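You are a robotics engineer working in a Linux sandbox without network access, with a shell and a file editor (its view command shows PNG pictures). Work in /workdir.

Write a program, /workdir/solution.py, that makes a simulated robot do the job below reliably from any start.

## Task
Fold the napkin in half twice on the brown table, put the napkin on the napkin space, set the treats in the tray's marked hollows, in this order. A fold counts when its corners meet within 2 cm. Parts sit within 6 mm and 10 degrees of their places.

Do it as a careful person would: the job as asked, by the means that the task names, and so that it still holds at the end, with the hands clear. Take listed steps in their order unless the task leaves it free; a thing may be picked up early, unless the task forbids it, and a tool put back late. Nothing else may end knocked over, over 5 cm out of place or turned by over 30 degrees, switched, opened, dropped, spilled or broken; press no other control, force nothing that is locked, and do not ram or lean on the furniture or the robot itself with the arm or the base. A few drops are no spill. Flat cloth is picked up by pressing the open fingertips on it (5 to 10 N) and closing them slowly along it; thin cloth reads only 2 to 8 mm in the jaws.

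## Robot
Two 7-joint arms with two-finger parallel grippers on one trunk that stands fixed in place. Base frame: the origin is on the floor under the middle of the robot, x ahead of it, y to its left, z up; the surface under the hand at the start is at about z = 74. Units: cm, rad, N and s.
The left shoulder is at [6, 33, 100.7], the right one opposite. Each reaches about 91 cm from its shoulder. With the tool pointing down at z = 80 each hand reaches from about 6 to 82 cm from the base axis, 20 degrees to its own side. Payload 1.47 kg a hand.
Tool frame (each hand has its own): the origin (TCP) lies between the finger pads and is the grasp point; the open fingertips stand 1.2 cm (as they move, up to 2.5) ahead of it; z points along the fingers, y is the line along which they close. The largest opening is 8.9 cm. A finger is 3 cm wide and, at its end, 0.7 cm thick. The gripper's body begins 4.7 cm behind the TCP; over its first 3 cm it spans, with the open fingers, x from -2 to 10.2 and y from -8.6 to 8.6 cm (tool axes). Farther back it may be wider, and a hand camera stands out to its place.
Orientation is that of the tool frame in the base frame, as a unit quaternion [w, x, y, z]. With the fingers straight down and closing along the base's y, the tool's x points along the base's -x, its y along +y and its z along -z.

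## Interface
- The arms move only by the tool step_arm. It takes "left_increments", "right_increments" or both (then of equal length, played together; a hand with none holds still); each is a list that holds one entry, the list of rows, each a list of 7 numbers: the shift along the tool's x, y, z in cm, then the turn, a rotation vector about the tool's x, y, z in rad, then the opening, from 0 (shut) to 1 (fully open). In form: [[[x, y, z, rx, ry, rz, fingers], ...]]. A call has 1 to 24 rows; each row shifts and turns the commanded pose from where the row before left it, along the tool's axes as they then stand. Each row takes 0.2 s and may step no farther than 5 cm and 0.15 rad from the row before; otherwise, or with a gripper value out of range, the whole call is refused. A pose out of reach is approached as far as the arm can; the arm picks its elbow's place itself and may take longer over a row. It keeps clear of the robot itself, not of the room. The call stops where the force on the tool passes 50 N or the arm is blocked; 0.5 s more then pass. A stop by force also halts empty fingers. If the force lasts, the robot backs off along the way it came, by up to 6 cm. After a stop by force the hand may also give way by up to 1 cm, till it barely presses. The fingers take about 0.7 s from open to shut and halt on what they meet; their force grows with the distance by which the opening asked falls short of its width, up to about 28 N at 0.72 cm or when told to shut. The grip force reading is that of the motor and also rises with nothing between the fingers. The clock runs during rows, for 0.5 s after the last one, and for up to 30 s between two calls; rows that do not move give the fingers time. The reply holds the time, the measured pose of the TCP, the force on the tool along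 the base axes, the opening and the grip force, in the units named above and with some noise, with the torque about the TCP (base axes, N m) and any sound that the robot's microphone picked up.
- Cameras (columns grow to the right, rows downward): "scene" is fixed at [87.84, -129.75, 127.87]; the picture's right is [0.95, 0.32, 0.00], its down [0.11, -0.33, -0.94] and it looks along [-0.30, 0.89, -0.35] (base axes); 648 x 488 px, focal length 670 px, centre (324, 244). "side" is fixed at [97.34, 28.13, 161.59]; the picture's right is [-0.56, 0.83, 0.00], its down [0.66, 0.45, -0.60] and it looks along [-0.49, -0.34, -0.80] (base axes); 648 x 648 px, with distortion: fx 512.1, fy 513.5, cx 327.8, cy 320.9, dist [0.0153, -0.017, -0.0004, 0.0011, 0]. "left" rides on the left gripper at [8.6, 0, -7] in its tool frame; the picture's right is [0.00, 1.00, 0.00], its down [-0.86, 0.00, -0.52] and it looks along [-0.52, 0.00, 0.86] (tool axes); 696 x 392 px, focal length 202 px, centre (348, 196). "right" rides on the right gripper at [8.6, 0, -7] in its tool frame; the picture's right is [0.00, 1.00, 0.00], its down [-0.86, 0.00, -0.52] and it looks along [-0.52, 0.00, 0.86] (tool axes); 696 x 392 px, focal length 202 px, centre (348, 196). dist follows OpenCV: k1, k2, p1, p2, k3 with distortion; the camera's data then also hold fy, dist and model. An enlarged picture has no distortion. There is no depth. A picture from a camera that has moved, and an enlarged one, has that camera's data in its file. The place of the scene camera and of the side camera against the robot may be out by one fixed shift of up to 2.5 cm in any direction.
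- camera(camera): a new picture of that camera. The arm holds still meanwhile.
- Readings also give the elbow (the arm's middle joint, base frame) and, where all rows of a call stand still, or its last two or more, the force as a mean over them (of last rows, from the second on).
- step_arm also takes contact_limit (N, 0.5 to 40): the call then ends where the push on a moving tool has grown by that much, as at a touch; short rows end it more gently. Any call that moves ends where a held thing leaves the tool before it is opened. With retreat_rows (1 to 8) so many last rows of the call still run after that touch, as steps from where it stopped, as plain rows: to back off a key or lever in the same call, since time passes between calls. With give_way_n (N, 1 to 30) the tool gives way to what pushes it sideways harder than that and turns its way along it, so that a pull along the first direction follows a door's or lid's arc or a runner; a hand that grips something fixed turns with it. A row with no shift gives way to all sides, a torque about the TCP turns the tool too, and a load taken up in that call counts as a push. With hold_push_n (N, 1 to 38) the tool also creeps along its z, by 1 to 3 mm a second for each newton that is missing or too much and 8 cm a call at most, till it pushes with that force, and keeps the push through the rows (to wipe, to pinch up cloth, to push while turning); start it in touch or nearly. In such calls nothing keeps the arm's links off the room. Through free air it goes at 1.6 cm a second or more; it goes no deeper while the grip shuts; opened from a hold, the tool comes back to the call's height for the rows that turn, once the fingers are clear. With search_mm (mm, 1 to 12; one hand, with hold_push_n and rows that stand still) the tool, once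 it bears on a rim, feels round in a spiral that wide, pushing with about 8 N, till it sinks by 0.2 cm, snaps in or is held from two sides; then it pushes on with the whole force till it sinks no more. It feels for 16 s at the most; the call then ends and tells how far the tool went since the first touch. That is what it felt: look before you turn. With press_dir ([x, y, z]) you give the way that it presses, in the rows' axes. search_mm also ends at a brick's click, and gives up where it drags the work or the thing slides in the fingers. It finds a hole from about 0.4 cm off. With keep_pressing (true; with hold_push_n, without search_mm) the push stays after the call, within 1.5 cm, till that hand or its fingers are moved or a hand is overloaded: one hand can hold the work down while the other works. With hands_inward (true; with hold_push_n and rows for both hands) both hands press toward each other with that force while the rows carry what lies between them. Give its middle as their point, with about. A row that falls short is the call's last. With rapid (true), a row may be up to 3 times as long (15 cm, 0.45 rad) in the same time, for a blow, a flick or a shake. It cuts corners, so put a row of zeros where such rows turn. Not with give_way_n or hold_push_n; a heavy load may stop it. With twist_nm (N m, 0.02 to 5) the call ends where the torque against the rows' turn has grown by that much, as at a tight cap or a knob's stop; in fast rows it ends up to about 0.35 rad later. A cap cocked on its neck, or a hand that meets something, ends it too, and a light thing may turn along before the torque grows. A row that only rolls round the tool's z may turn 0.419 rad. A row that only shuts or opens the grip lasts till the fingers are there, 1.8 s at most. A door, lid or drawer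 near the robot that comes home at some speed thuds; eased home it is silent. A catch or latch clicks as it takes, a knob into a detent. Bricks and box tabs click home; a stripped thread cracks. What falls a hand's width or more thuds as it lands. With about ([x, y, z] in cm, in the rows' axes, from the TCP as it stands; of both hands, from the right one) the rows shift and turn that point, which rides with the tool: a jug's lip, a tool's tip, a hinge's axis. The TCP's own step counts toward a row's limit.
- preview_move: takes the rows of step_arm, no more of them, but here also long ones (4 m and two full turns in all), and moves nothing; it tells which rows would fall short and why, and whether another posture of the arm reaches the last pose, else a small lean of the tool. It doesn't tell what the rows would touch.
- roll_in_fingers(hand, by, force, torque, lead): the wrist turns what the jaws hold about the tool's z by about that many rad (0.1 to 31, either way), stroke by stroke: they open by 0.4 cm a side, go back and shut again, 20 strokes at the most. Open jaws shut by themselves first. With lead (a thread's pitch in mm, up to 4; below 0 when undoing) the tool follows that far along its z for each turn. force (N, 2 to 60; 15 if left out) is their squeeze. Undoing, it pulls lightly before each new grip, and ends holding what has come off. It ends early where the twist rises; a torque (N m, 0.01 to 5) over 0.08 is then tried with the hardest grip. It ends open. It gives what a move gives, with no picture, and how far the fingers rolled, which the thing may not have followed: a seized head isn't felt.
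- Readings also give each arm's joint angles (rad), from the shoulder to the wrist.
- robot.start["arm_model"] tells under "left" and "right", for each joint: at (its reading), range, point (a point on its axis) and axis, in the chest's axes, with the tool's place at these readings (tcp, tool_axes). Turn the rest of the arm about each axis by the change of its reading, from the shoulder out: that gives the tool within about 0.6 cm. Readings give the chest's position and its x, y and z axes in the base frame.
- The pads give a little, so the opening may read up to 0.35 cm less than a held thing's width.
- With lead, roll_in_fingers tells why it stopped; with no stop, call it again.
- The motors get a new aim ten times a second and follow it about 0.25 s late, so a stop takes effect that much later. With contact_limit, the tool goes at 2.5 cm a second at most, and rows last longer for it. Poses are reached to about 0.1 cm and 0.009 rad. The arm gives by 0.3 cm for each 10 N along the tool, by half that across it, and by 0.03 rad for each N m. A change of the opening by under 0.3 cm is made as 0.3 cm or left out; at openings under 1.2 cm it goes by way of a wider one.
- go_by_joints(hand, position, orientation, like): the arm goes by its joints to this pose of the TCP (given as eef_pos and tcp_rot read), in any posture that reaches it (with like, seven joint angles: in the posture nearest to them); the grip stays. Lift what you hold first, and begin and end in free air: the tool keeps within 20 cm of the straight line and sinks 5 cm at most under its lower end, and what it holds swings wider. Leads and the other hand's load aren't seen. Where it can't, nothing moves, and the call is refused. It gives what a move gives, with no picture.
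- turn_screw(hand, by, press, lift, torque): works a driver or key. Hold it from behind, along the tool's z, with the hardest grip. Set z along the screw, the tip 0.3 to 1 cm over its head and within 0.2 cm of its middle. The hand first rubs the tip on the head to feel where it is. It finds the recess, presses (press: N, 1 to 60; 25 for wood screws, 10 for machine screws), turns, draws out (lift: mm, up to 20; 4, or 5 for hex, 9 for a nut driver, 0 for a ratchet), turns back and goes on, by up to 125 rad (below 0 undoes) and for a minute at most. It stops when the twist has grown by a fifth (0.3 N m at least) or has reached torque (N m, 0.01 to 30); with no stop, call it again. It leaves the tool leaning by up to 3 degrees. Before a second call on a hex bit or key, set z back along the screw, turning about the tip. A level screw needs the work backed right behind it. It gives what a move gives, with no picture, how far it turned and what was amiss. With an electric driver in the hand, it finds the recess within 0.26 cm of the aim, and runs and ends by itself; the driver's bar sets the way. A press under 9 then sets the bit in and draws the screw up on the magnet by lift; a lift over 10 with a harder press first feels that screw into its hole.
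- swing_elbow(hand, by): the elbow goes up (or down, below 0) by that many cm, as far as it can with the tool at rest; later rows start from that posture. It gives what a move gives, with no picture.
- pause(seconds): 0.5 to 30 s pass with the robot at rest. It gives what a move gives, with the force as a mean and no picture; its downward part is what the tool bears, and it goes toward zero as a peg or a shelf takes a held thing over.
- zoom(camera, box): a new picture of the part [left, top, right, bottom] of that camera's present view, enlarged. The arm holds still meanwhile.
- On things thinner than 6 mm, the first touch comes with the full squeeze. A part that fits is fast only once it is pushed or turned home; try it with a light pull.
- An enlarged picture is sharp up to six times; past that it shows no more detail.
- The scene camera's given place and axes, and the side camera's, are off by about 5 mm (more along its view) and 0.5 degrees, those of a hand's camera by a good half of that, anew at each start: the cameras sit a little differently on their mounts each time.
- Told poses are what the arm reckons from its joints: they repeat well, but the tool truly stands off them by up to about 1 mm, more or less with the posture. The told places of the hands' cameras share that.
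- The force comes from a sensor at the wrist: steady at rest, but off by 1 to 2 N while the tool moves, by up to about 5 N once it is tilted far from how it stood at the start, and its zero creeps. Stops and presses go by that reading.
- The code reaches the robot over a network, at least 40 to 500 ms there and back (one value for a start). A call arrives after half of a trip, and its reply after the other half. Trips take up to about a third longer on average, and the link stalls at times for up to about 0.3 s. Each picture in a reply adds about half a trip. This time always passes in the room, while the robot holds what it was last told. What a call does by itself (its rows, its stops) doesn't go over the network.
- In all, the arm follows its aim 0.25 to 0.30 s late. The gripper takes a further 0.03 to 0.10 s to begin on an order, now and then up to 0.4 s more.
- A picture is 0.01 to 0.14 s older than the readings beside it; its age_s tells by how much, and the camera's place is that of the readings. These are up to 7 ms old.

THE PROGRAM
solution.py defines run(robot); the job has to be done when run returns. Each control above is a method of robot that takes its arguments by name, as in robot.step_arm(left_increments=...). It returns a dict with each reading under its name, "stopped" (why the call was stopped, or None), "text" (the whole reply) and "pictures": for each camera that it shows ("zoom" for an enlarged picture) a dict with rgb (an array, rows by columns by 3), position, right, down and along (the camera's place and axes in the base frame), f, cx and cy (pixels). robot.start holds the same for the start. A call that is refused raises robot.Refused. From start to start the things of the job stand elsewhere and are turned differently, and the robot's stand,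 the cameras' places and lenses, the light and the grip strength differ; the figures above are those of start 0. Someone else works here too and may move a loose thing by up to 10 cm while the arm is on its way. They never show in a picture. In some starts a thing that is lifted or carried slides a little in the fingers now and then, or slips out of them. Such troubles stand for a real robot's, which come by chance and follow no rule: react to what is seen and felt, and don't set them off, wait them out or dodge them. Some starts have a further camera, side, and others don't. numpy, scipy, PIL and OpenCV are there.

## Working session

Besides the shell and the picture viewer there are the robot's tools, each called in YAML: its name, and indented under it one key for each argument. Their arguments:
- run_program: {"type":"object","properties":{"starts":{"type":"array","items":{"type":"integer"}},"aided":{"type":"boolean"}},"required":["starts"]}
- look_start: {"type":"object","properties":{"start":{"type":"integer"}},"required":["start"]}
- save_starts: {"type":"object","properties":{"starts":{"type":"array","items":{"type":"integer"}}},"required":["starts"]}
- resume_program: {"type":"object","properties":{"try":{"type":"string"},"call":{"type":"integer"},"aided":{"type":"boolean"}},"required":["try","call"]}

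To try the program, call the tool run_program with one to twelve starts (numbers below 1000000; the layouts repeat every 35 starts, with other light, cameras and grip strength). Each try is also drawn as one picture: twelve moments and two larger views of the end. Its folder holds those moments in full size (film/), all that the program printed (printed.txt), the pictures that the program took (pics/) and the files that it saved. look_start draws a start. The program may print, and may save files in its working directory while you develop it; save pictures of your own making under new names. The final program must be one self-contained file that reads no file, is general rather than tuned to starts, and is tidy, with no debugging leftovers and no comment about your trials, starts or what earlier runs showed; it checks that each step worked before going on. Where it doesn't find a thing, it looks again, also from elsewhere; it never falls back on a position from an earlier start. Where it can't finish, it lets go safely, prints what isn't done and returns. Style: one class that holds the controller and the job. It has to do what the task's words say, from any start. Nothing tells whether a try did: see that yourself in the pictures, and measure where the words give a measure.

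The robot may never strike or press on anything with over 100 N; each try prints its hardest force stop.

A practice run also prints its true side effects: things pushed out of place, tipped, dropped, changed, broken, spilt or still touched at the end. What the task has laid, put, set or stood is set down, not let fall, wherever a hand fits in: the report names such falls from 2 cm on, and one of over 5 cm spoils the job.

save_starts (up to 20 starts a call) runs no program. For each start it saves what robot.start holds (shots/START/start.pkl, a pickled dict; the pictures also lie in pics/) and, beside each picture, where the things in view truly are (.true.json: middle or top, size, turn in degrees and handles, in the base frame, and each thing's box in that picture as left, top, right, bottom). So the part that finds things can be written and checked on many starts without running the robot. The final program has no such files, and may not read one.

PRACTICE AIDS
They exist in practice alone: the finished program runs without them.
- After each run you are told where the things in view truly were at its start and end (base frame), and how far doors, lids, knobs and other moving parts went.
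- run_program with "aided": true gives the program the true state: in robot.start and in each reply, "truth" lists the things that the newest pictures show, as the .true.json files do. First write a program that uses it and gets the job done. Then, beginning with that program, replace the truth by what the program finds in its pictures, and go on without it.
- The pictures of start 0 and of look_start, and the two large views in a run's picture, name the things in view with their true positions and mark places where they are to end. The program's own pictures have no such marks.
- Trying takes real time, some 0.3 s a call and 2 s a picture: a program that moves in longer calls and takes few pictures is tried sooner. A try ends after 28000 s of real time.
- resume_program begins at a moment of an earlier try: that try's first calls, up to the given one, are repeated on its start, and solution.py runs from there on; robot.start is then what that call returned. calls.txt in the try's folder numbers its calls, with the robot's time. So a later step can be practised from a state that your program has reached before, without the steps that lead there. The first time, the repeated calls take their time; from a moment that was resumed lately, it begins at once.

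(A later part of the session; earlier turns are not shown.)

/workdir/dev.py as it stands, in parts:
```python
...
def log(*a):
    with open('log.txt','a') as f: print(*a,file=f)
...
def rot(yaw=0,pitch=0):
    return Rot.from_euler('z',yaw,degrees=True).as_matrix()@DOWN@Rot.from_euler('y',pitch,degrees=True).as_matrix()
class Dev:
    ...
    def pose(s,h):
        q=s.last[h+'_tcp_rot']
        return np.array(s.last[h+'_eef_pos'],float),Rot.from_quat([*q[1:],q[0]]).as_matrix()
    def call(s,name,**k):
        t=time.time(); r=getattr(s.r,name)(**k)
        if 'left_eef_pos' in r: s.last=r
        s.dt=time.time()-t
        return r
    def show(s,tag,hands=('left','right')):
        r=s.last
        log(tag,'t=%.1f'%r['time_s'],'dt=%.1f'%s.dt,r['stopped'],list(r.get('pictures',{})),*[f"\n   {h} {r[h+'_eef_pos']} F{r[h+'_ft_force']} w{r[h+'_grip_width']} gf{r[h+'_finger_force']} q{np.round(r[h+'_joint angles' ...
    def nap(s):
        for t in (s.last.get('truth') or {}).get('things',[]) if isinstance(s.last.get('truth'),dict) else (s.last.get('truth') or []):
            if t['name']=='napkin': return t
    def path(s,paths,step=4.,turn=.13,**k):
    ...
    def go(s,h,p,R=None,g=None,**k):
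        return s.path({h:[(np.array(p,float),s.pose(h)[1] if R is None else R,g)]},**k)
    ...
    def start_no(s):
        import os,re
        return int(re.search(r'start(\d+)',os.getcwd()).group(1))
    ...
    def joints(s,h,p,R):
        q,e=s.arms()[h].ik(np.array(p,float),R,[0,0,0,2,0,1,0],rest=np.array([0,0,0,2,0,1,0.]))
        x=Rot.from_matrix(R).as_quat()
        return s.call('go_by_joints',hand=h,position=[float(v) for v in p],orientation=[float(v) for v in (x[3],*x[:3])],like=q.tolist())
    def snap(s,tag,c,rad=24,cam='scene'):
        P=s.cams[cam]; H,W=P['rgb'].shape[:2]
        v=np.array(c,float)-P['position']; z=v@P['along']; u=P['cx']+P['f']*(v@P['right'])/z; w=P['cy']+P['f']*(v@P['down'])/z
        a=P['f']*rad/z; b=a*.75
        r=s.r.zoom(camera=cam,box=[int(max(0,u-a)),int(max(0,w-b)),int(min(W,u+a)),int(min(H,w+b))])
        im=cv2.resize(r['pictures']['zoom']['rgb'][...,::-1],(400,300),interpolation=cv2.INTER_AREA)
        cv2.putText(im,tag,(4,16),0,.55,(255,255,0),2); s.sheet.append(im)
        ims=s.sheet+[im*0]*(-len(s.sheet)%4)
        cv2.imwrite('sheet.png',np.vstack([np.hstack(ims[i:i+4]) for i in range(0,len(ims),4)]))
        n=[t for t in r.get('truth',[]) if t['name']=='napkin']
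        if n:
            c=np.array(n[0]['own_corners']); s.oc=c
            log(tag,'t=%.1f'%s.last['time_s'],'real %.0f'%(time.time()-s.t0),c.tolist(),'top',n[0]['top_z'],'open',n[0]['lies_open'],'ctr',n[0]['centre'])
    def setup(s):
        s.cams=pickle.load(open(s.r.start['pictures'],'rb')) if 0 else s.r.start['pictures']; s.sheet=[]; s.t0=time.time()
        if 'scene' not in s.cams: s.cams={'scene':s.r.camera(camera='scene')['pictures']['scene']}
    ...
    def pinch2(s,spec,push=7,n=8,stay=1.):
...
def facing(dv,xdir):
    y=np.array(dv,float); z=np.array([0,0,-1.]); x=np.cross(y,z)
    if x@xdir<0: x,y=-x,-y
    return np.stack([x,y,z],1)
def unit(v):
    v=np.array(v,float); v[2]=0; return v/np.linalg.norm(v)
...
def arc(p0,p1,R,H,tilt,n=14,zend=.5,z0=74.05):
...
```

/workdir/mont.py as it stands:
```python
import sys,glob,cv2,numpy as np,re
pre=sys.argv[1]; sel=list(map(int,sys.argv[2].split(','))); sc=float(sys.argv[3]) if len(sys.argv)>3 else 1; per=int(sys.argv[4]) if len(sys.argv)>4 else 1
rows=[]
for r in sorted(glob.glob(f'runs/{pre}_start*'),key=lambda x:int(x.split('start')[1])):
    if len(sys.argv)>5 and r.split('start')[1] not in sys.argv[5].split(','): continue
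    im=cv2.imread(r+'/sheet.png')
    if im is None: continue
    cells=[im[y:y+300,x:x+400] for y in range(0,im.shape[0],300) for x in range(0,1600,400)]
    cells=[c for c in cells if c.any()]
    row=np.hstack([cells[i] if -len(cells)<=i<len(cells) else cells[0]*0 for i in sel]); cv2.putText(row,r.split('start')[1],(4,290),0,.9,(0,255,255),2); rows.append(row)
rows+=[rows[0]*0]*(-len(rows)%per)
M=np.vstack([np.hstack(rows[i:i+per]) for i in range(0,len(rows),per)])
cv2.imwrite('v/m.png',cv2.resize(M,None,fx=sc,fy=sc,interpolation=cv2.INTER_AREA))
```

View /workdir/v/m.png

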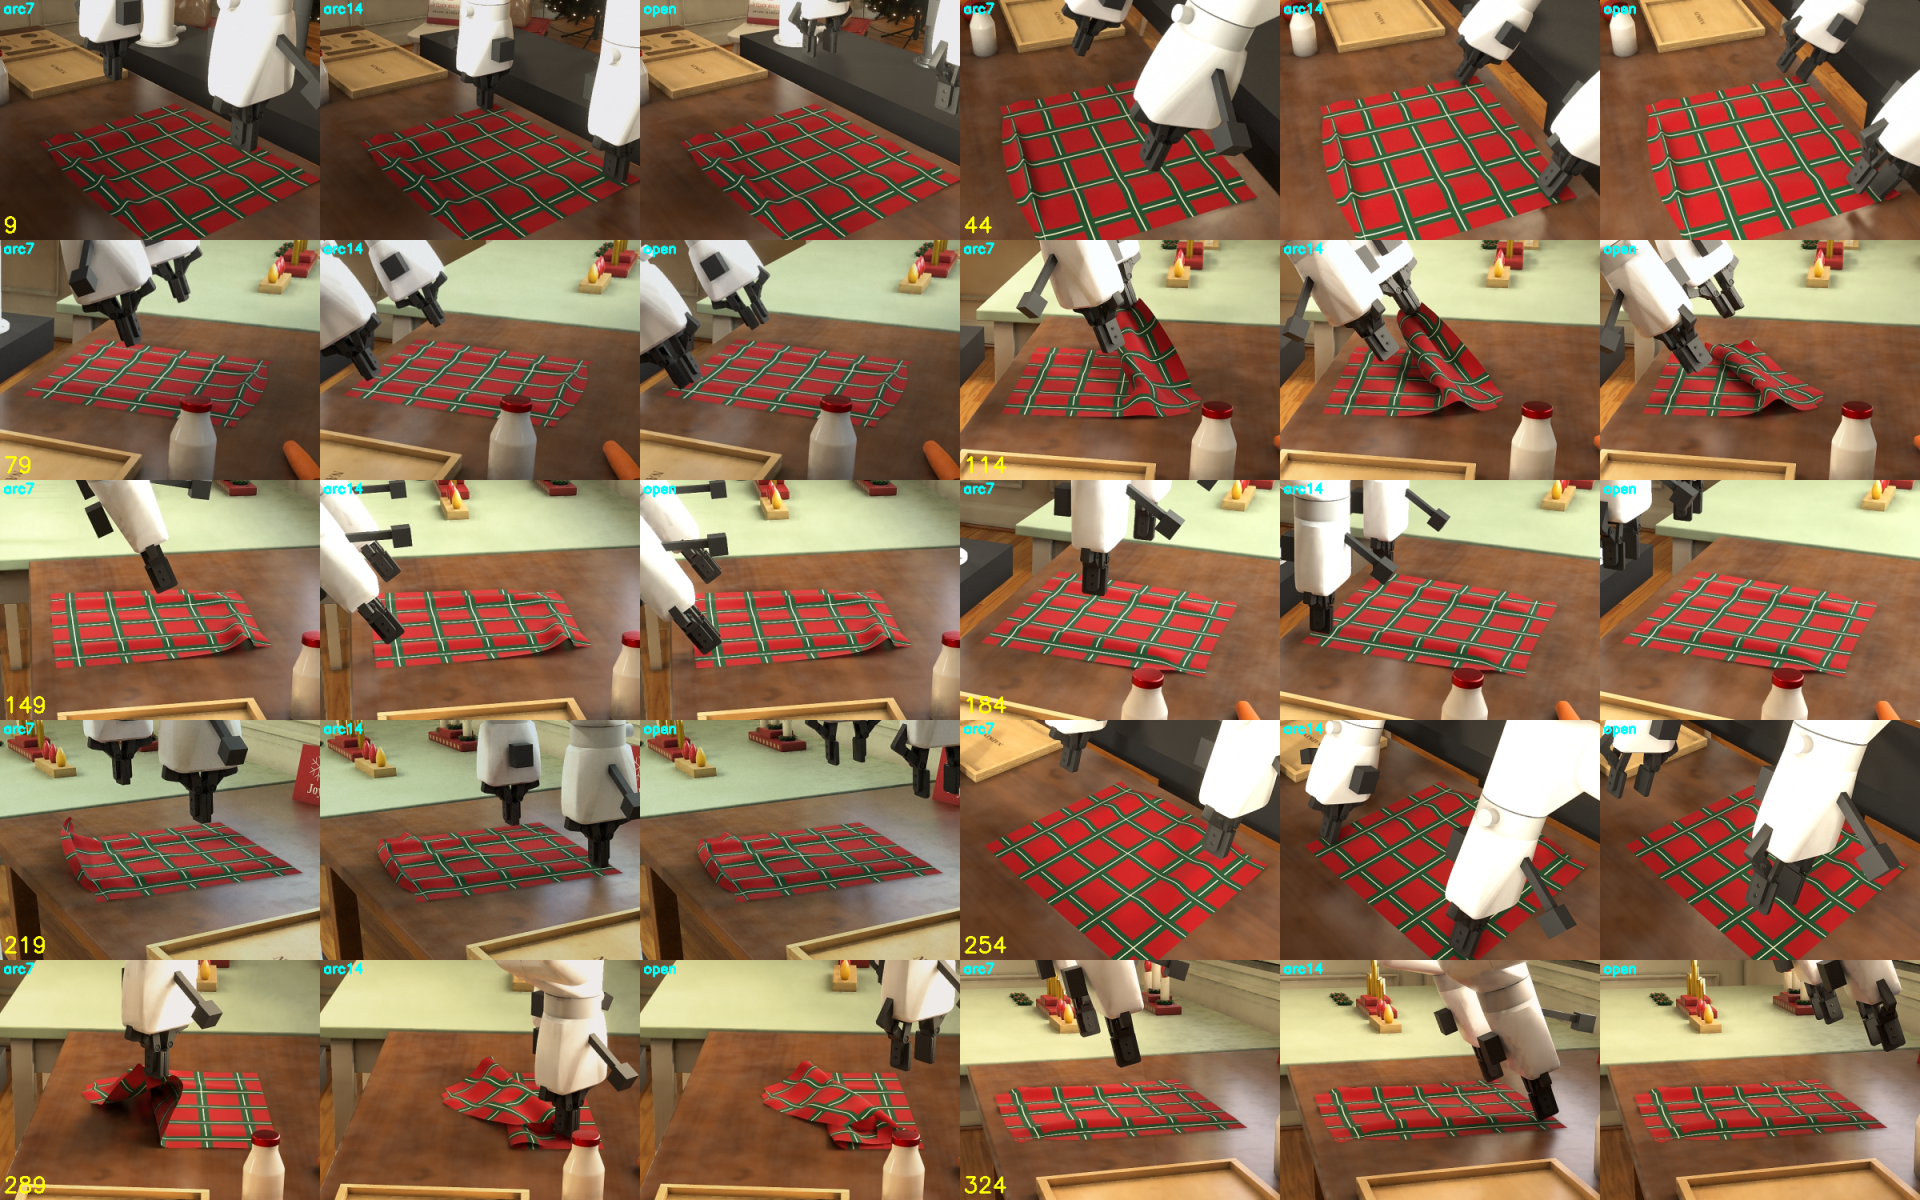

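```bash
cd /workdir; cat >> dev.py <<'E'
def handsnap(s,tag,h,box=(228,130,468,310)):
    r=s.r.zoom(camera=h,box=list(box))
    im=cv2.resize(r['pictures']['zoom']['rgb'][...,::-1],(400,300),interpolation=cv2.INTER_AREA)
    cv2.putText(im,tag,(4,16),0,.55,(255,255,0),2); s.sheet.append(im)
    ims=s.sheet+[im*0]*(-len(s.sheet)%4)
    cv2.imwrite('sheet.png',np.vstack([np.hstack(ims[i:i+4]) for i in range(0,len(ims),4)]))
Dev.handsnap=handsnap
E
cat > solution.py <<'E'
import sys; sys.path.insert(0,'/workdir')
from dev import *
V=[(3,7),(4.5,7),(3,12)]
def run(robot):
    d=Dev(robot); d.setup(); w,push=V[(d.start_no()-9)//35]
    c=np.array(d.nap()['own_corners']); h='left'
    R=rot(90)
    d.joints(h,[50,6,90],R)
    for x in (c[2][0]-1-w/2,):
        d.go(h,[x,c[2][1]+1.8,77.1],R,w/8.89)
        g=w/8.89
        d.call('step_arm',left_increments=[[[0,0,0,0,0,0,g]]*4],hold_push_n=push,keep_pressing=True); d.handsnap('w%.1f'%d.last['left_grip_width'],h); d.show('p',[h]); log(d.last['left_torque'])
        for f in (.75,.5,.25,0):
            d.call('step_arm',left_increments=[[[0,0,0,0,0,0,(g*(f+.125))],[0,0,0,0,0,0,g*f]]],hold_push_n=push,keep_pressing=True); d.handsnap('w%.2f'%d.last['left_grip_width'],h); d.show('p',[h]); log(d.last['left_torque'])
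        d.grip[h]=0
        d.go(h,[x,c[2][1]+1.8,80],step=1.5); d.handsnap('w%.2f'%d.last['left_grip_width'],h)
        d.go(h,[x-2,c[2][1]+1.8,86],step=2); d.snap('w%.2f'%d.last['left_grip_width'],[x,c[2][1],80],10)
        d.snap('w%.2f'%d.last['left_grip_width'],[x,c[2][1],80],10,'side')
E
```

```text
(no output)
```

run_program:
  starts: [9,44,79]
  aided: true

```text
start 9: the program ran to its end; ended at 19 s after 17 calls; force stops 0; side effects: eve napkin is still touched; picture: runs/006_start9/film.png
truly, at the start (base frame, cm): napkin middle [44.9, 19.4, 74.2], its own corners [[28.7, 34.8, 74.0], [29.0, 3.7, 74.0], [60.9, 3.6, 74.1], [60.6, 35.5, 74.0]], 100% lying open; brown table top [61.0, -5.0, 74.0], turned -90.0 degrees; napkin space top [40.6, -24.9, 74.8], turned -90.0 degrees; wooden treat tray middle [40.6, -34.0, 74.9], turned -90.0 degrees; small milk bottle middle [58.3, -16.3, 79.2], turned -78.0 degrees; mince pie middle [67.8, -21.0, 75.4], turned -178.0 degrees; small orange middle [61.1, -39.9, 76.2], turned 114.0 degrees; small apple middle [58.9, -31.1, 76.4], turned -89.0 degrees; carrot middle [68.6, -6.7, 75.1], turned 22.0 degrees
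truly, at the end (base frame, cm): napkin middle [45.9, 17.6, 75.4], its own corners [[30.0, 33.3, 74.2], [31.7, 1.4, 74.0], [56.4, 3.6, 83.5], [62.0, 32.0, 74.0]], 91% lying open; brown table top [61.0, -5.0, 74.0], turned -90.0 degrees; napkin space top [40.6, -24.9, 74.8], turned -90.0 degrees; wooden treat tray middle [40.6, -34.0, 74.9], turned -90.0 degrees; small milk bottle middle [58.3, -16.3, 79.2], turned -78.0 degrees; mince pie middle [67.8, -21.0, 75.4], turned -178.0 degrees; small orange middle [61.1, -39.9, 76.2], turned 114.0 degrees; small apple middle [58.9, -31.1, 76.4], turned -89.0 degrees; carrot middle [68.6, -6.7, 75.1], turned 22.0 degrees; blue greeting card middle [87.0, 7.0, 79.3], turned -81.0 degrees; green greeting card middle [87.0, 23.0, 79.3], turned -96.0 degrees

start 44: the program ran to its end; ended at 18 s after 17 calls; force stops 0; side effects: eve napkin is still touched; picture: runs/006_start44/film.png
truly, at the start (base frame, cm): napkin middle [44.9, 19.4, 74.2], its own corners [[28.7, 34.8, 74.0], [29.0, 3.7, 74.0], [60.9, 3.6, 74.1], [60.6, 35.5, 74.0]], 100% lying open; brown table top [61.0, -5.0, 74.0], turned -90.0 degrees; napkin space top [40.6, -24.9, 74.8], turned -90.0 degrees; wooden treat tray middle [40.6, -34.0, 74.9], turned -90.0 degrees; small milk bottle middle [58.3, -16.3, 79.2], turned -78.0 degrees; mince pie middle [67.8, -21.0, 75.4], turned -178.0 degrees; small orange middle [61.1, -39.9, 76.2], turned 114.0 degrees; small apple middle [58.9, -31.1, 76.4], turned -89.0 degrees; carrot middle [68.6, -6.7, 75.1], turned 22.0 degrees
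truly, at the end (base frame, cm): napkin middle [46.5, 17.3, 76.0], its own corners [[30.3, 32.0, 74.2], [33.1, 0.2, 74.0], [56.4, 3.6, 82.7], [62.0, 31.1, 74.0]], 86% lying open; brown table top [61.0, -5.0, 74.0], turned -90.0 degrees; napkin space top [40.6, -24.9, 74.8], turned -90.0 degrees; wooden treat tray middle [40.6, -34.0, 74.9], turned -90.0 degrees; small milk bottle middle [58.3, -16.3, 79.2], turned -78.0 degrees; mince pie middle [67.8, -21.0, 75.4], turned -178.0 degrees; small orange middle [61.1, -39.9, 76.2], turned 114.0 degrees; small apple middle [58.9, -31.1, 76.4], turned -89.0 degrees; carrot middle [68.6, -6.7, 75.1], turned 22.0 degrees; blue greeting card middle [87.0, 7.0, 79.3], turned -81.0 degrees; green greeting card middle [87.0, 23.0, 79.3], turned -96.0 degrees

start 79: the program ran to its end; ended at 15 s after 17 calls; force stops 0; side effects: none; picture: runs/006_start79/film.png
truly, at the start (base frame, cm): napkin middle [44.9, 19.4, 74.2], its own corners [[28.6, 34.8, 74.0], [29.0, 3.7, 74.0], [60.9, 3.6, 74.1], [60.6, 35.6, 74.0]], 100% lying open; brown table top [61.0, -5.0, 74.0], turned -90.0 degrees; napkin space top [40.6, -24.9, 74.8], turned -90.0 degrees; wooden treat tray middle [40.7, -34.0, 74.9], turned -90.0 degrees; small milk bottle middle [58.3, -16.3, 79.2], turned -78.0 degrees; mince pie middle [67.8, -21.0, 75.4], turned -178.0 degrees; small orange middle [61.1, -39.9, 76.2], turned 114.0 degrees; small apple middle [58.9, -31.1, 76.4], turned -89.0 degrees; carrot middle [68.6, -6.7, 75.1], turned 22.0 degrees
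truly, at the end (base frame, cm): napkin middle [46.1, 18.6, 74.2], its own corners [[29.3, 33.6, 74.2], [31.2, 1.8, 74.0], [59.9, 3.5, 74.0], [61.3, 35.1, 74.0]], 99% lying open; brown table top [61.0, -5.0, 74.0], turned -90.0 degrees; napkin space top [40.6, -24.9, 74.8], turned -90.0 degrees; wooden treat tray middle [40.7, -34.0, 74.9], turned -90.0 degrees; small milk bottle middle [58.3, -16.3, 79.2], turned -78.0 degrees; mince pie middle [67.8, -21.0, 75.4], turned -178.0 degrees; small orange middle [61.1, -39.9, 76.2], turned 114.0 degrees; small apple middle [58.9, -31.1, 76.4], turned -89.0 degrees; carrot middle [68.6, -6.7, 75.1], turned 22.0 degrees; blue greeting card middle [87.0, 7.0, 79.3], turned -81.0 degrees; green greeting card middle [87.0, 23.0, 79.3], turned -96.0 degrees
```

```bash
cd /workdir; python3 mont.py 006 0,1,2,3,4,5 0.8 1; cut -c1-100 runs/006_start44/log.txt | grep -v "^p t"
```

```text
   left [57.7, 5.33, 76.41] F[-1.3, 1.4, 8.1] w4.56 gf2.3 q[0.26, 0.67, 0.26, 1.73, -0.24, 0.77, -0.
[0.02, 0.22, -0.01]
   left [57.69, 5.22, 76.53] F[-0.3, -0.4, 7.4] w3.31 gf0.5 q[0.26, 0.67, 0.27, 1.73, -0.24, 0.77, -
[0.04, 0.19, 0.01]
   left [57.69, 5.22, 76.58] F[-0.7, 0.1, 6.4] w2.08 gf1.1 q[0.26, 0.67, 0.27, 1.73, -0.24, 0.77, -0
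[0.0, 0.12, 0.01]
   left [57.67, 5.24, 76.57] F[-1.8, 0.5, 7.9] w1.0 gf0.2 q[0.26, 0.67, 0.27, 1.73, -0.24, 0.77, -0.
[0.04, 0.13, 0.01]
   left [57.76, 5.26, 76.53] F[-0.6, 0.8, 7.2] w0.16 gf25.9 q[0.26, 0.67, 0.26, 1.73, -0.24, 0.77, -
[0.07, 0.05, 0.01]
w0.16 t=16.8 real 104 [[30.2, 32.3, 74.2], [32.8, 0.7, 74.0], [56.4, 3.6, 82.7], [61.9, 31.2, 74.0]]
w0.16 t=16.8 real 108 [[30.3, 32.0, 74.2], [33.0, 0.3, 74.0], [56.4, 3.6, 82.7], [62.0, 31.1, 74.0]]
```

View /workdir/v/m.png

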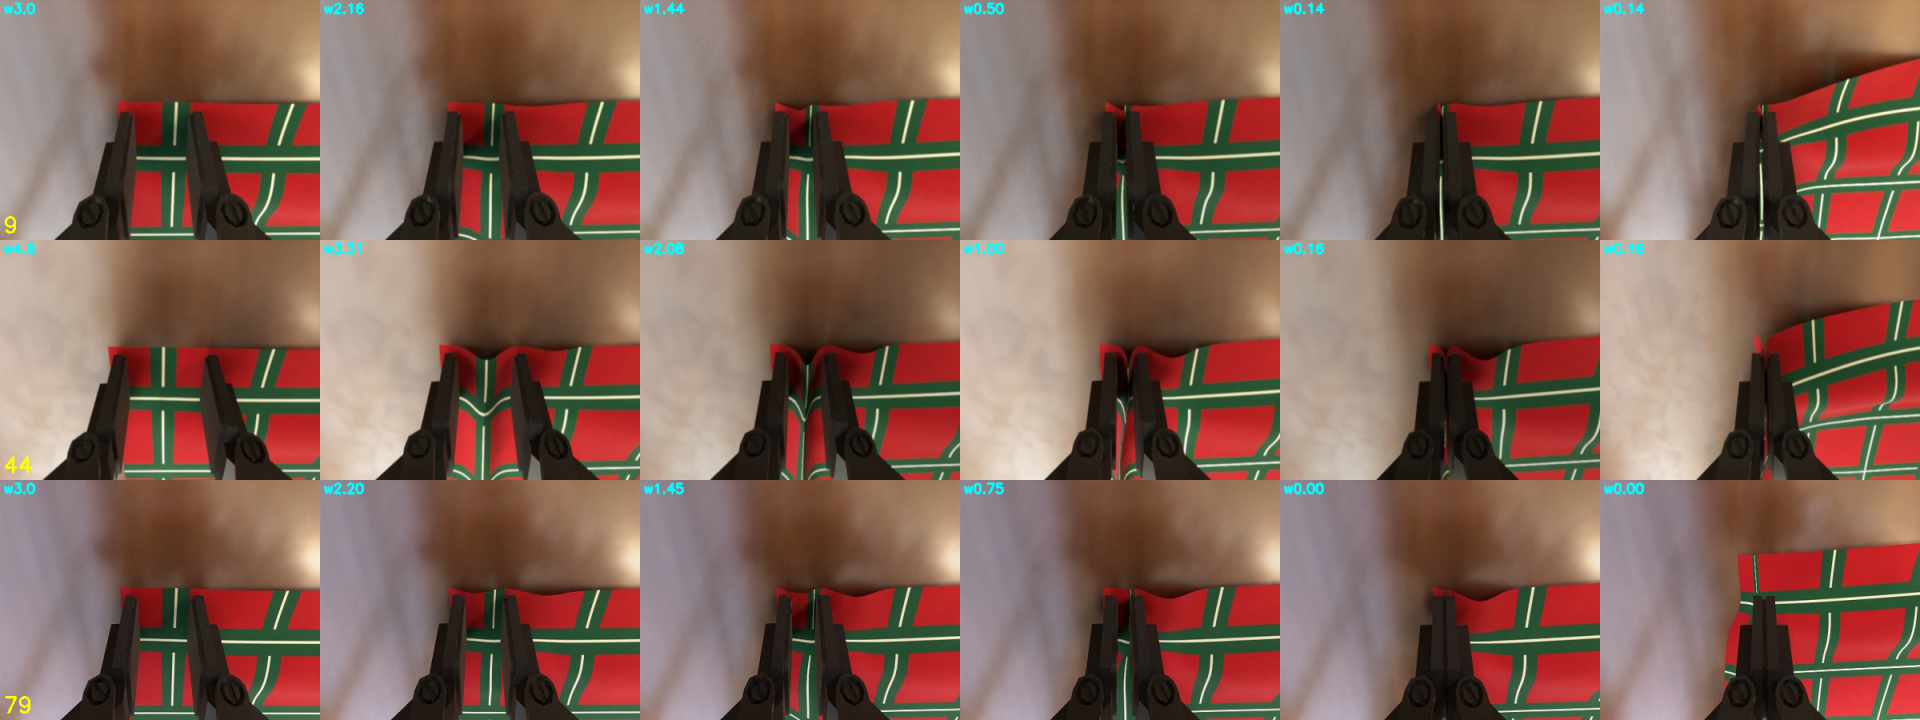

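```bash
cd /workdir; grep -A2 "^down" runs/005_start114/log.txt | cut -c1-250
cat > solution.py <<'E'
import sys; sys.path.insert(0,'/workdir')
from dev import *
#  dir, angle, w, u0, v0, tilt, H
V=[('fn',0,4.5,.8,1.8,0,8),('fn',0,4.5,.8,1.8,35,8),('fn',45,4.5,1.4,1.4,25,9),('fn',90,4.5,1.6,.8,35,10),
   ('nf',0,4.5,.8,1.8,0,8),('nf',0,4,.6,1.8,-20,8)]
def run(robot):
    d=Dev(robot); d.setup(); v=V[(d.start_no()-9)//35]; dr,ang,w,u0,v0,tilt,H=v
    c=np.array(d.nap()['own_corners']); mid=c.mean(0); C=mid+[0,0,4]
    idx={'left':(3,0,2),'right':(2,1,3)} if dr=='fn' else {'left':(0,3,1),'right':(1,2,0)}
    spec={}; uv={}
    for h,(a,b,o) in idx.items():
        e1=unit(c[b]-c[a]); e2=unit(c[o]-c[a]); A=np.radians(ang); dv=np.cos(A)*e1+np.sin(A)*e2
        G=c[a]+u0*e1+v0*e2+w*dv; R=facing(dv,-e2*np.cos(A)+np.array([1,0,0])*np.sin(A)*(1 if ang==90 else .1))
        spec[h]=(G,dv,w,R); uv[h]=(u0+w*np.cos(A),v0+w*np.sin(A),e1,e2)
        d.joints(h,[G[0],G[1],95],R)
    if ang==0: ws=d.pinch2(spec,stay=0)
    else: ws=d.pinch2({'left':spec['left']},stay=0); d.go('left',d.pose('left')[0]+spec['left'][1]*w/2+[0,0,.5]); ws+=d.pinch2({'right':spec['right']},stay=0); d.go('right',d.pose('right')[0]+spec['right'][1]*w/2+[0,0,.5])
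    d.snap('pinched',C); c=d.oc
    P={h:arc(d.pose(h)[0],c[idx[h][1]]-uv[h][0]*uv[h][2]+uv[h][1]*uv[h][3],spec[h][3],H,tilt,zend=.8) for h in idx}
    for a,b in((0,7),(7,14)):
        d.path({h:P[h][a:b] for h in P},step=2.6,turn=.15); d.snap('arc%d'%b,C); d.show('arc')
    d.path({h:[(P[h][-1][0],P[h][-1][1],g) for g in(.15,.3,.45,.45)]+[(P[h][-1][0]+uv[h][2]*2+[0,0,1],P[h][-1][1],None),(P[h][-1][0]+uv[h][2]*3+[0,0,10],P[h][-1][1],None)] for h in P},step=2.5); d.snap('open',C)
    c=d.oc; print(v,ws,'gapL',np.round(c[idx['left'][0]]-c[idx['left'][1]],1),'gapR',np.round(c[idx['right'][0]]-c[idx['right'][1]],1),'real %.0f'%(time.time()-d.t0))
E
```

```text
down t=18.7 dt=8.7 None [] 
   left [37.66, 31.42, 84.02] F[0.2, -0.6, 0.1] w0.16 gf19.7 q[-0.42, -0.44, 0.22, 3.16, -0.85, -0.25, 3.06] 
   right [37.59, 6.78, 83.74] F[-0.3, -0.6, 0.2] w0.0 gf7.0 q[2.37, 0.85, -1.29, 2.33, 0.67, 0.37, 3.05]
```

run_program:
  starts: [9,44,79,114,149,184]
  aided: true

```text
start 9: the program ran to its end; ended at 23 s after 11 calls; force stops 0; side effects: none; picture: runs/007_start9/film.png
truly, at the start (base frame, cm): napkin middle [44.9, 19.4, 74.2], its own corners [[28.7, 34.8, 74.0], [29.0, 3.7, 74.0], [60.9, 3.6, 74.1], [60.6, 35.5, 74.0]], 100% lying open; brown table top [61.0, -5.0, 74.0], turned -90.0 degrees; napkin space top [40.6, -24.9, 74.8], turned -90.0 degrees; wooden treat tray middle [40.6, -34.0, 74.9], turned -90.0 degrees; small milk bottle middle [58.3, -16.3, 79.2], turned -78.0 degrees; mince pie middle [67.8, -21.0, 75.4], turned -178.0 degrees; small orange middle [61.1, -39.9, 76.2], turned 114.0 degrees; small apple middle [58.9, -31.1, 76.4], turned -89.0 degrees; carrot middle [68.6, -6.7, 75.1], turned 22.0 degrees
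truly, at the end (base frame, cm): napkin middle [39.0, 19.5, 74.3], its own corners [[31.1, 35.3, 74.1], [31.3, 3.5, 74.0], [36.6, 3.8, 75.2], [37.2, 34.7, 75.1]], 50% lying open; brown table top [61.0, -5.0, 74.0], turned -90.0 degrees; napkin space top [40.6, -24.9, 74.8], turned -90.0 degrees; wooden treat tray middle [40.6, -34.0, 74.9], turned -90.0 degrees; small milk bottle middle [58.3, -16.3, 79.2], turned -78.0 degrees; mince pie middle [67.8, -21.0, 75.4], turned -178.0 degrees; small orange middle [61.1, -39.9, 76.2], turned 114.0 degrees; small apple middle [58.9, -31.1, 76.4], turned -89.0 degrees; carrot middle [68.6, -6.7, 75.1], turned 22.0 degrees
('fn', 0, 4.5, 0.8, 1.8, 0, 8) [0.14, 0.14] gapL [ 6.1 -0.6  1. ] gapR [5.3 0.3 1.2] real 129

start 44: the program ran to its end; ended at 29 s after 11 calls; force stops 0; side effects: none; picture: runs/007_start44/film.png
truly, at the start (base frame, cm): napkin middle [44.9, 19.4, 74.2], its own corners [[28.7, 34.8, 74.0], [29.0, 3.7, 74.0], [60.9, 3.6, 74.1], [60.6, 35.5, 74.0]], 100% lying open; brown table top [61.0, -5.0, 74.0], turned -90.0 degrees; napkin space top [40.6, -24.9, 74.8], turned -90.0 degrees; wooden treat tray middle [40.6, -34.0, 74.9], turned -90.0 degrees; small milk bottle middle [58.3, -16.3, 79.2], turned -78.0 degrees; mince pie middle [67.8, -21.0, 75.4], turned -178.0 degrees; small orange middle [61.1, -39.9, 76.2], turned 114.0 degrees; small apple middle [58.9, -31.1, 76.4], turned -89.0 degrees; carrot middle [68.6, -6.7, 75.1], turned 22.0 degrees
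truly, at the end (base frame, cm): napkin middle [38.3, 19.6, 74.2], its own corners [[30.4, 35.4, 74.6], [30.3, 3.7, 74.0], [35.8, 3.9, 74.6], [36.6, 34.6, 75.5]], 50% lying open; brown table top [61.0, -5.0, 74.0], turned -90.0 degrees; napkin space top [40.6, -24.9, 74.8], turned -90.0 degrees; wooden treat tray middle [40.6, -34.0, 74.9], turned -90.0 degrees; small milk bottle middle [58.3, -16.3, 79.2], turned -78.0 degrees; mince pie middle [67.8, -21.0, 75.4], turned -178.0 degrees; small orange middle [61.1, -39.9, 76.2], turned 114.0 degrees; small apple middle [58.9, -31.1, 76.4], turned -89.0 degrees; carrot middle [68.6, -6.7, 75.1], turned 22.0 degrees
('fn', 0, 4.5, 0.8, 1.8, 35, 8) [0.16, 0.16] gapL [ 6.2 -0.8  0.9] gapR [5.5 0.2 0.6] real 159

start 79: the program ran to its end; ended at 28 s after 15 calls; force stops 0; side effects: eve napkin is still touched; picture: runs/007_start79/film.png
truly, at the start (base frame, cm): napkin middle [44.9, 19.4, 74.2], its own corners [[28.6, 34.8, 74.0], [29.0, 3.7, 74.0], [60.9, 3.6, 74.1], [60.6, 35.6, 74.0]], 100% lying open; brown table top [61.0, -5.0, 74.0], turned -90.0 degrees; napkin space top [40.6, -24.9, 74.8], turned -90.0 degrees; wooden treat tray middle [40.7, -34.0, 74.9], turned -90.0 degrees; small milk bottle middle [58.3, -16.3, 79.2], turned -78.0 degrees; mince pie middle [67.8, -21.0, 75.4], turned -178.0 degrees; small orange middle [61.1, -39.9, 76.2], turned 114.0 degrees; small apple middle [58.9, -31.1, 76.4], turned -89.0 degrees; carrot middle [68.6, -6.7, 75.1], turned 22.0 degrees
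truly, at the end (base frame, cm): napkin middle [39.6, 19.4, 74.6], its own corners [[30.3, 34.6, 74.1], [32.9, 2.9, 74.0], [40.2, 6.5, 77.0], [39.2, 32.0, 74.4]], 46% lying open; brown table top [61.0, -5.0, 74.0], turned -90.0 degrees; napkin space top [40.6, -24.9, 74.8], turned -90.0 degrees; wooden treat tray middle [40.7, -34.0, 74.9], turned -90.0 degrees; small milk bottle middle [58.3, -16.3, 79.2], turned -78.0 degrees; mince pie middle [67.8, -21.0, 75.4], turned -178.0 degrees; small orange middle [61.1, -39.9, 76.2], turned 114.0 degrees; small apple middle [58.9, -31.1, 76.4], turned -89.0 degrees; carrot middle [68.6, -6.7, 75.1], turned 22.0 degrees
('fn', 45, 4.5, 1.4, 1.4, 25, 9) [0.15, 0.07] gapL [ 8.9 -2.6  0.3] gapR [7.3 3.6 3. ] real 178

start 114: the program ran to its end; ended at 37 s after 15 calls; force stops 0; side effects: eve napkin is still touched; picture: runs/007_start114/film.png
truly, at the start (base frame, cm): napkin middle [44.9, 19.4, 74.2], its own corners [[28.7, 34.8, 74.0], [29.0, 3.7, 74.0], [60.9, 3.6, 74.1], [60.6, 35.5, 74.0]], 100% lying open; brown table top [61.0, -5.0, 74.0], turned -90.0 degrees; napkin space top [40.6, -24.9, 74.8], turned -90.0 degrees; wooden treat tray middle [40.6, -34.0, 74.9], turned -90.0 degrees; small milk bottle middle [58.3, -16.3, 79.2], turned -78.0 degrees; mince pie middle [67.8, -21.0, 75.4], turned -178.0 degrees; small orange middle [61.1, -39.9, 76.2], turned 114.0 degrees; small apple middle [58.9, -31.1, 76.4], turned -89.0 degrees; carrot middle [68.6, -6.7, 75.1], turned 22.0 degrees
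truly, at the end (base frame, cm): napkin middle [35.5, 18.4, 74.9], its own corners [[27.4, 32.6, 74.2], [31.7, 1.7, 74.0], [32.1, 9.2, 79.0], [31.8, 30.0, 76.3]], 42% lying open; brown table top [61.0, -5.0, 74.0], turned -90.0 degrees; napkin space top [40.6, -24.9, 74.8], turned -90.0 degrees; wooden treat tray middle [40.6, -34.0, 74.9], turned -90.0 degrees; small milk bottle middle [58.3, -16.3, 79.2], turned -78.0 degrees; mince pie middle [67.8, -21.0, 75.4], turned -178.0 degrees; small orange middle [61.1, -39.9, 76.2], turned 114.0 degrees; small apple middle [58.9, -31.1, 76.4], turned -89.0 degrees; carrot middle [68.6, -6.7, 75.1], turned 22.0 degrees
('fn', 90, 4.5, 1.6, 0.8, 35, 10) [0.16, 0.12] gapL [ 4.4 -2.6  2.1] gapR [0.4 7.5 5. ] real 223

start 149: the program ran to its end; ended at 26 s after 11 calls; force stops 0; side effects: none; picture: runs/007_start149/film.png
truly, at the start (base frame, cm): napkin middle [44.9, 19.4, 74.2], its own corners [[28.7, 34.8, 74.0], [29.0, 3.7, 74.0], [60.9, 3.6, 74.1], [60.6, 35.5, 74.0]], 100% lying open; brown table top [61.0, -5.0, 74.0], turned -90.0 degrees; napkin space top [40.6, -24.9, 74.8], turned -90.0 degrees; wooden treat tray middle [40.6, -34.0, 74.9], turned -90.0 degrees; small milk bottle middle [58.3, -16.3, 79.2], turned -78.0 degrees; mince pie middle [67.8, -21.0, 75.4], turned -178.0 degrees; small orange middle [61.1, -39.9, 76.2], turned 114.0 degrees; small apple middle [58.9, -31.1, 76.4], turned -89.0 degrees; carrot middle [68.6, -6.7, 75.1], turned 22.0 degrees
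truly, at the end (base frame, cm): napkin middle [50.9, 19.5, 74.3], its own corners [[53.1, 35.2, 74.8], [52.9, 4.4, 75.5], [59.0, 3.6, 74.0], [58.5, 35.6, 74.0]], 50% lying open; brown table top [61.0, -5.0, 74.0], turned -90.0 degrees; napkin space top [40.6, -24.9, 74.8], turned -90.0 degrees; wooden treat tray middle [40.6, -34.0, 74.9], turned -90.0 degrees; small milk bottle middle [58.3, -16.3, 79.2], turned -78.0 degrees; mince pie middle [67.8, -21.0, 75.4], turned -178.0 degrees; small orange middle [61.1, -39.9, 76.2], turned 114.0 degrees; small apple middle [58.9, -31.1, 76.4], turned -89.0 degrees; carrot middle [68.6, -6.7, 75.1], turned 22.0 degrees; blue greeting card middle [87.0, 7.0, 79.3], turned -81.0 degrees; red greeting card middle [87.0, 39.0, 79.3], turned -76.0 degrees; green greeting card middle [87.0, 23.0, 79.3], turned -96.0 degrees
('nf', 0, 4.5, 0.8, 1.8, 0, 8) [0.16, 0.16] gapL [-5.4 -0.4  0.8] gapR [-6.1  0.8  1.5] real 143

start 184: the program ran to its end; ended at 34 s after 11 calls; force stops 0; side effects: none; picture: runs/007_start184/film.png
truly, at the start (base frame, cm): napkin middle [44.9, 19.4, 74.2], its own corners [[28.7, 34.8, 74.0], [29.0, 3.7, 74.0], [60.9, 3.6, 74.1], [60.6, 35.5, 74.0]], 100% lying open; brown table top [61.0, -5.0, 74.0], turned -90.0 degrees; napkin space top [40.6, -24.9, 74.8], turned -90.0 degrees; wooden treat tray middle [40.6, -34.0, 74.9], turned -90.0 degrees; small milk bottle middle [58.3, -16.3, 79.2], turned -78.0 degrees; mince pie middle [67.8, -21.0, 75.4], turned -178.0 degrees; small orange middle [61.1, -39.9, 76.2], turned 114.0 degrees; small apple middle [58.9, -31.1, 76.4], turned -89.0 degrees; carrot middle [68.6, -6.7, 75.1], turned 22.0 degrees
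truly, at the end (base frame, cm): napkin middle [51.2, 19.1, 74.3], its own corners [[55.3, 34.6, 75.2], [52.7, 3.8, 74.4], [58.6, 3.3, 74.0], [58.4, 35.2, 74.0]], 47% lying open; brown table top [61.0, -5.0, 74.0], turned -90.0 degrees; napkin space top [40.6, -24.9, 74.8], turned -90.0 degrees; wooden treat tray middle [40.6, -34.0, 74.9], turned -90.0 degrees; small milk bottle middle [58.3, -16.3, 79.2], turned -78.0 degrees; mince pie middle [67.8, -21.0, 75.4], turned -178.0 degrees; small orange middle [61.1, -39.9, 76.2], turned 114.0 degrees; small apple middle [58.9, -31.1, 76.4], turned -89.0 degrees; carrot middle [68.6, -6.7, 75.1], turned 22.0 degrees; blue greeting card middle [87.0, 7.0, 79.3], turned -81.0 degrees; red greeting card middle [87.0, 39.0, 79.3], turned -76.0 degrees; green greeting card middle [87.0, 23.0, 79.3], turned -96.0 degrees
('nf', 0, 4, 0.6, 1.8, -20, 8) [0.15, 0.15] gapL [-3.1 -0.6  1.2] gapR [-6.   0.5  0.4] real 183
```

```bash
cd /workdir; python3 mont.py 007 1,2,3 0.8 2
```

```text
(no output)
```

View /workdir/v/m.png

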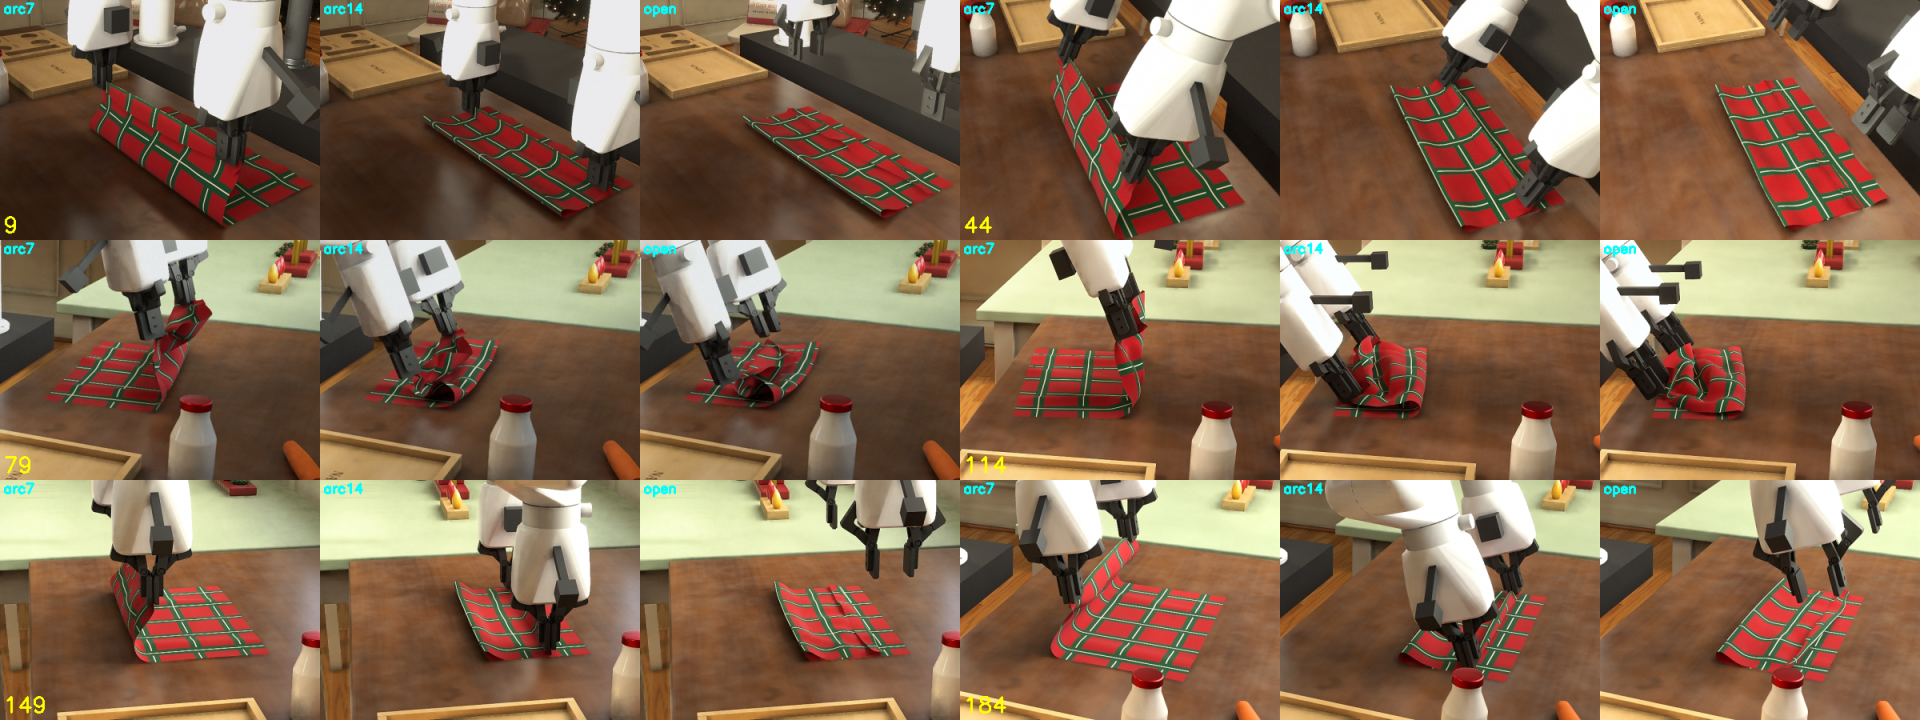

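```bash
cd /workdir; python3 -c "
import cv2,glob,numpy as np
o=[]
for s in (9,44,149,184):
    f=sorted(glob.glob(f'runs/007_start{s}/pics/*zoom.png'))[-1]; im=cv2.imread(f); o.append(cv2.resize(im,(648,488)))
cv2.imwrite('v/m.png',np.vstack([np.hstack(o[:2]),np.hstack(o[2:])]))"; grep "^arc[0-9]\|^pinched\|^open" runs/007_start9/log.txt | cut -c1-170
```

```text
pinched t=14.9 real 54 [[31.2, 35.4, 74.2], [31.5, 3.4, 74.0], [58.7, 3.8, 74.0], [58.9, 35.3, 74.0]] top 75.7 open 0.92 ctr [46.8, 19.5, 74.2]
arc7 t=17.3 real 79 [[31.2, 35.3, 74.2], [31.4, 3.5, 74.0], [47.4, 3.7, 81.8], [47.5, 34.9, 81.0]] top 83.6 open 0.59 ctr [43.3, 19.5, 76.7]
arc14 t=19.5 real 101 [[31.1, 35.3, 74.2], [31.3, 3.5, 74.0], [37.0, 3.6, 74.6], [37.5, 34.8, 74.3]] top 76.5 open 0.5 ctr [39.2, 19.5, 74.4]
open t=22.7 real 129 [[31.1, 35.3, 74.1], [31.3, 3.5, 74.0], [36.6, 3.8, 75.2], [37.2, 34.7, 75.1]] top 75.6 open 0.5 ctr [39.0, 19.5, 74.3]
```

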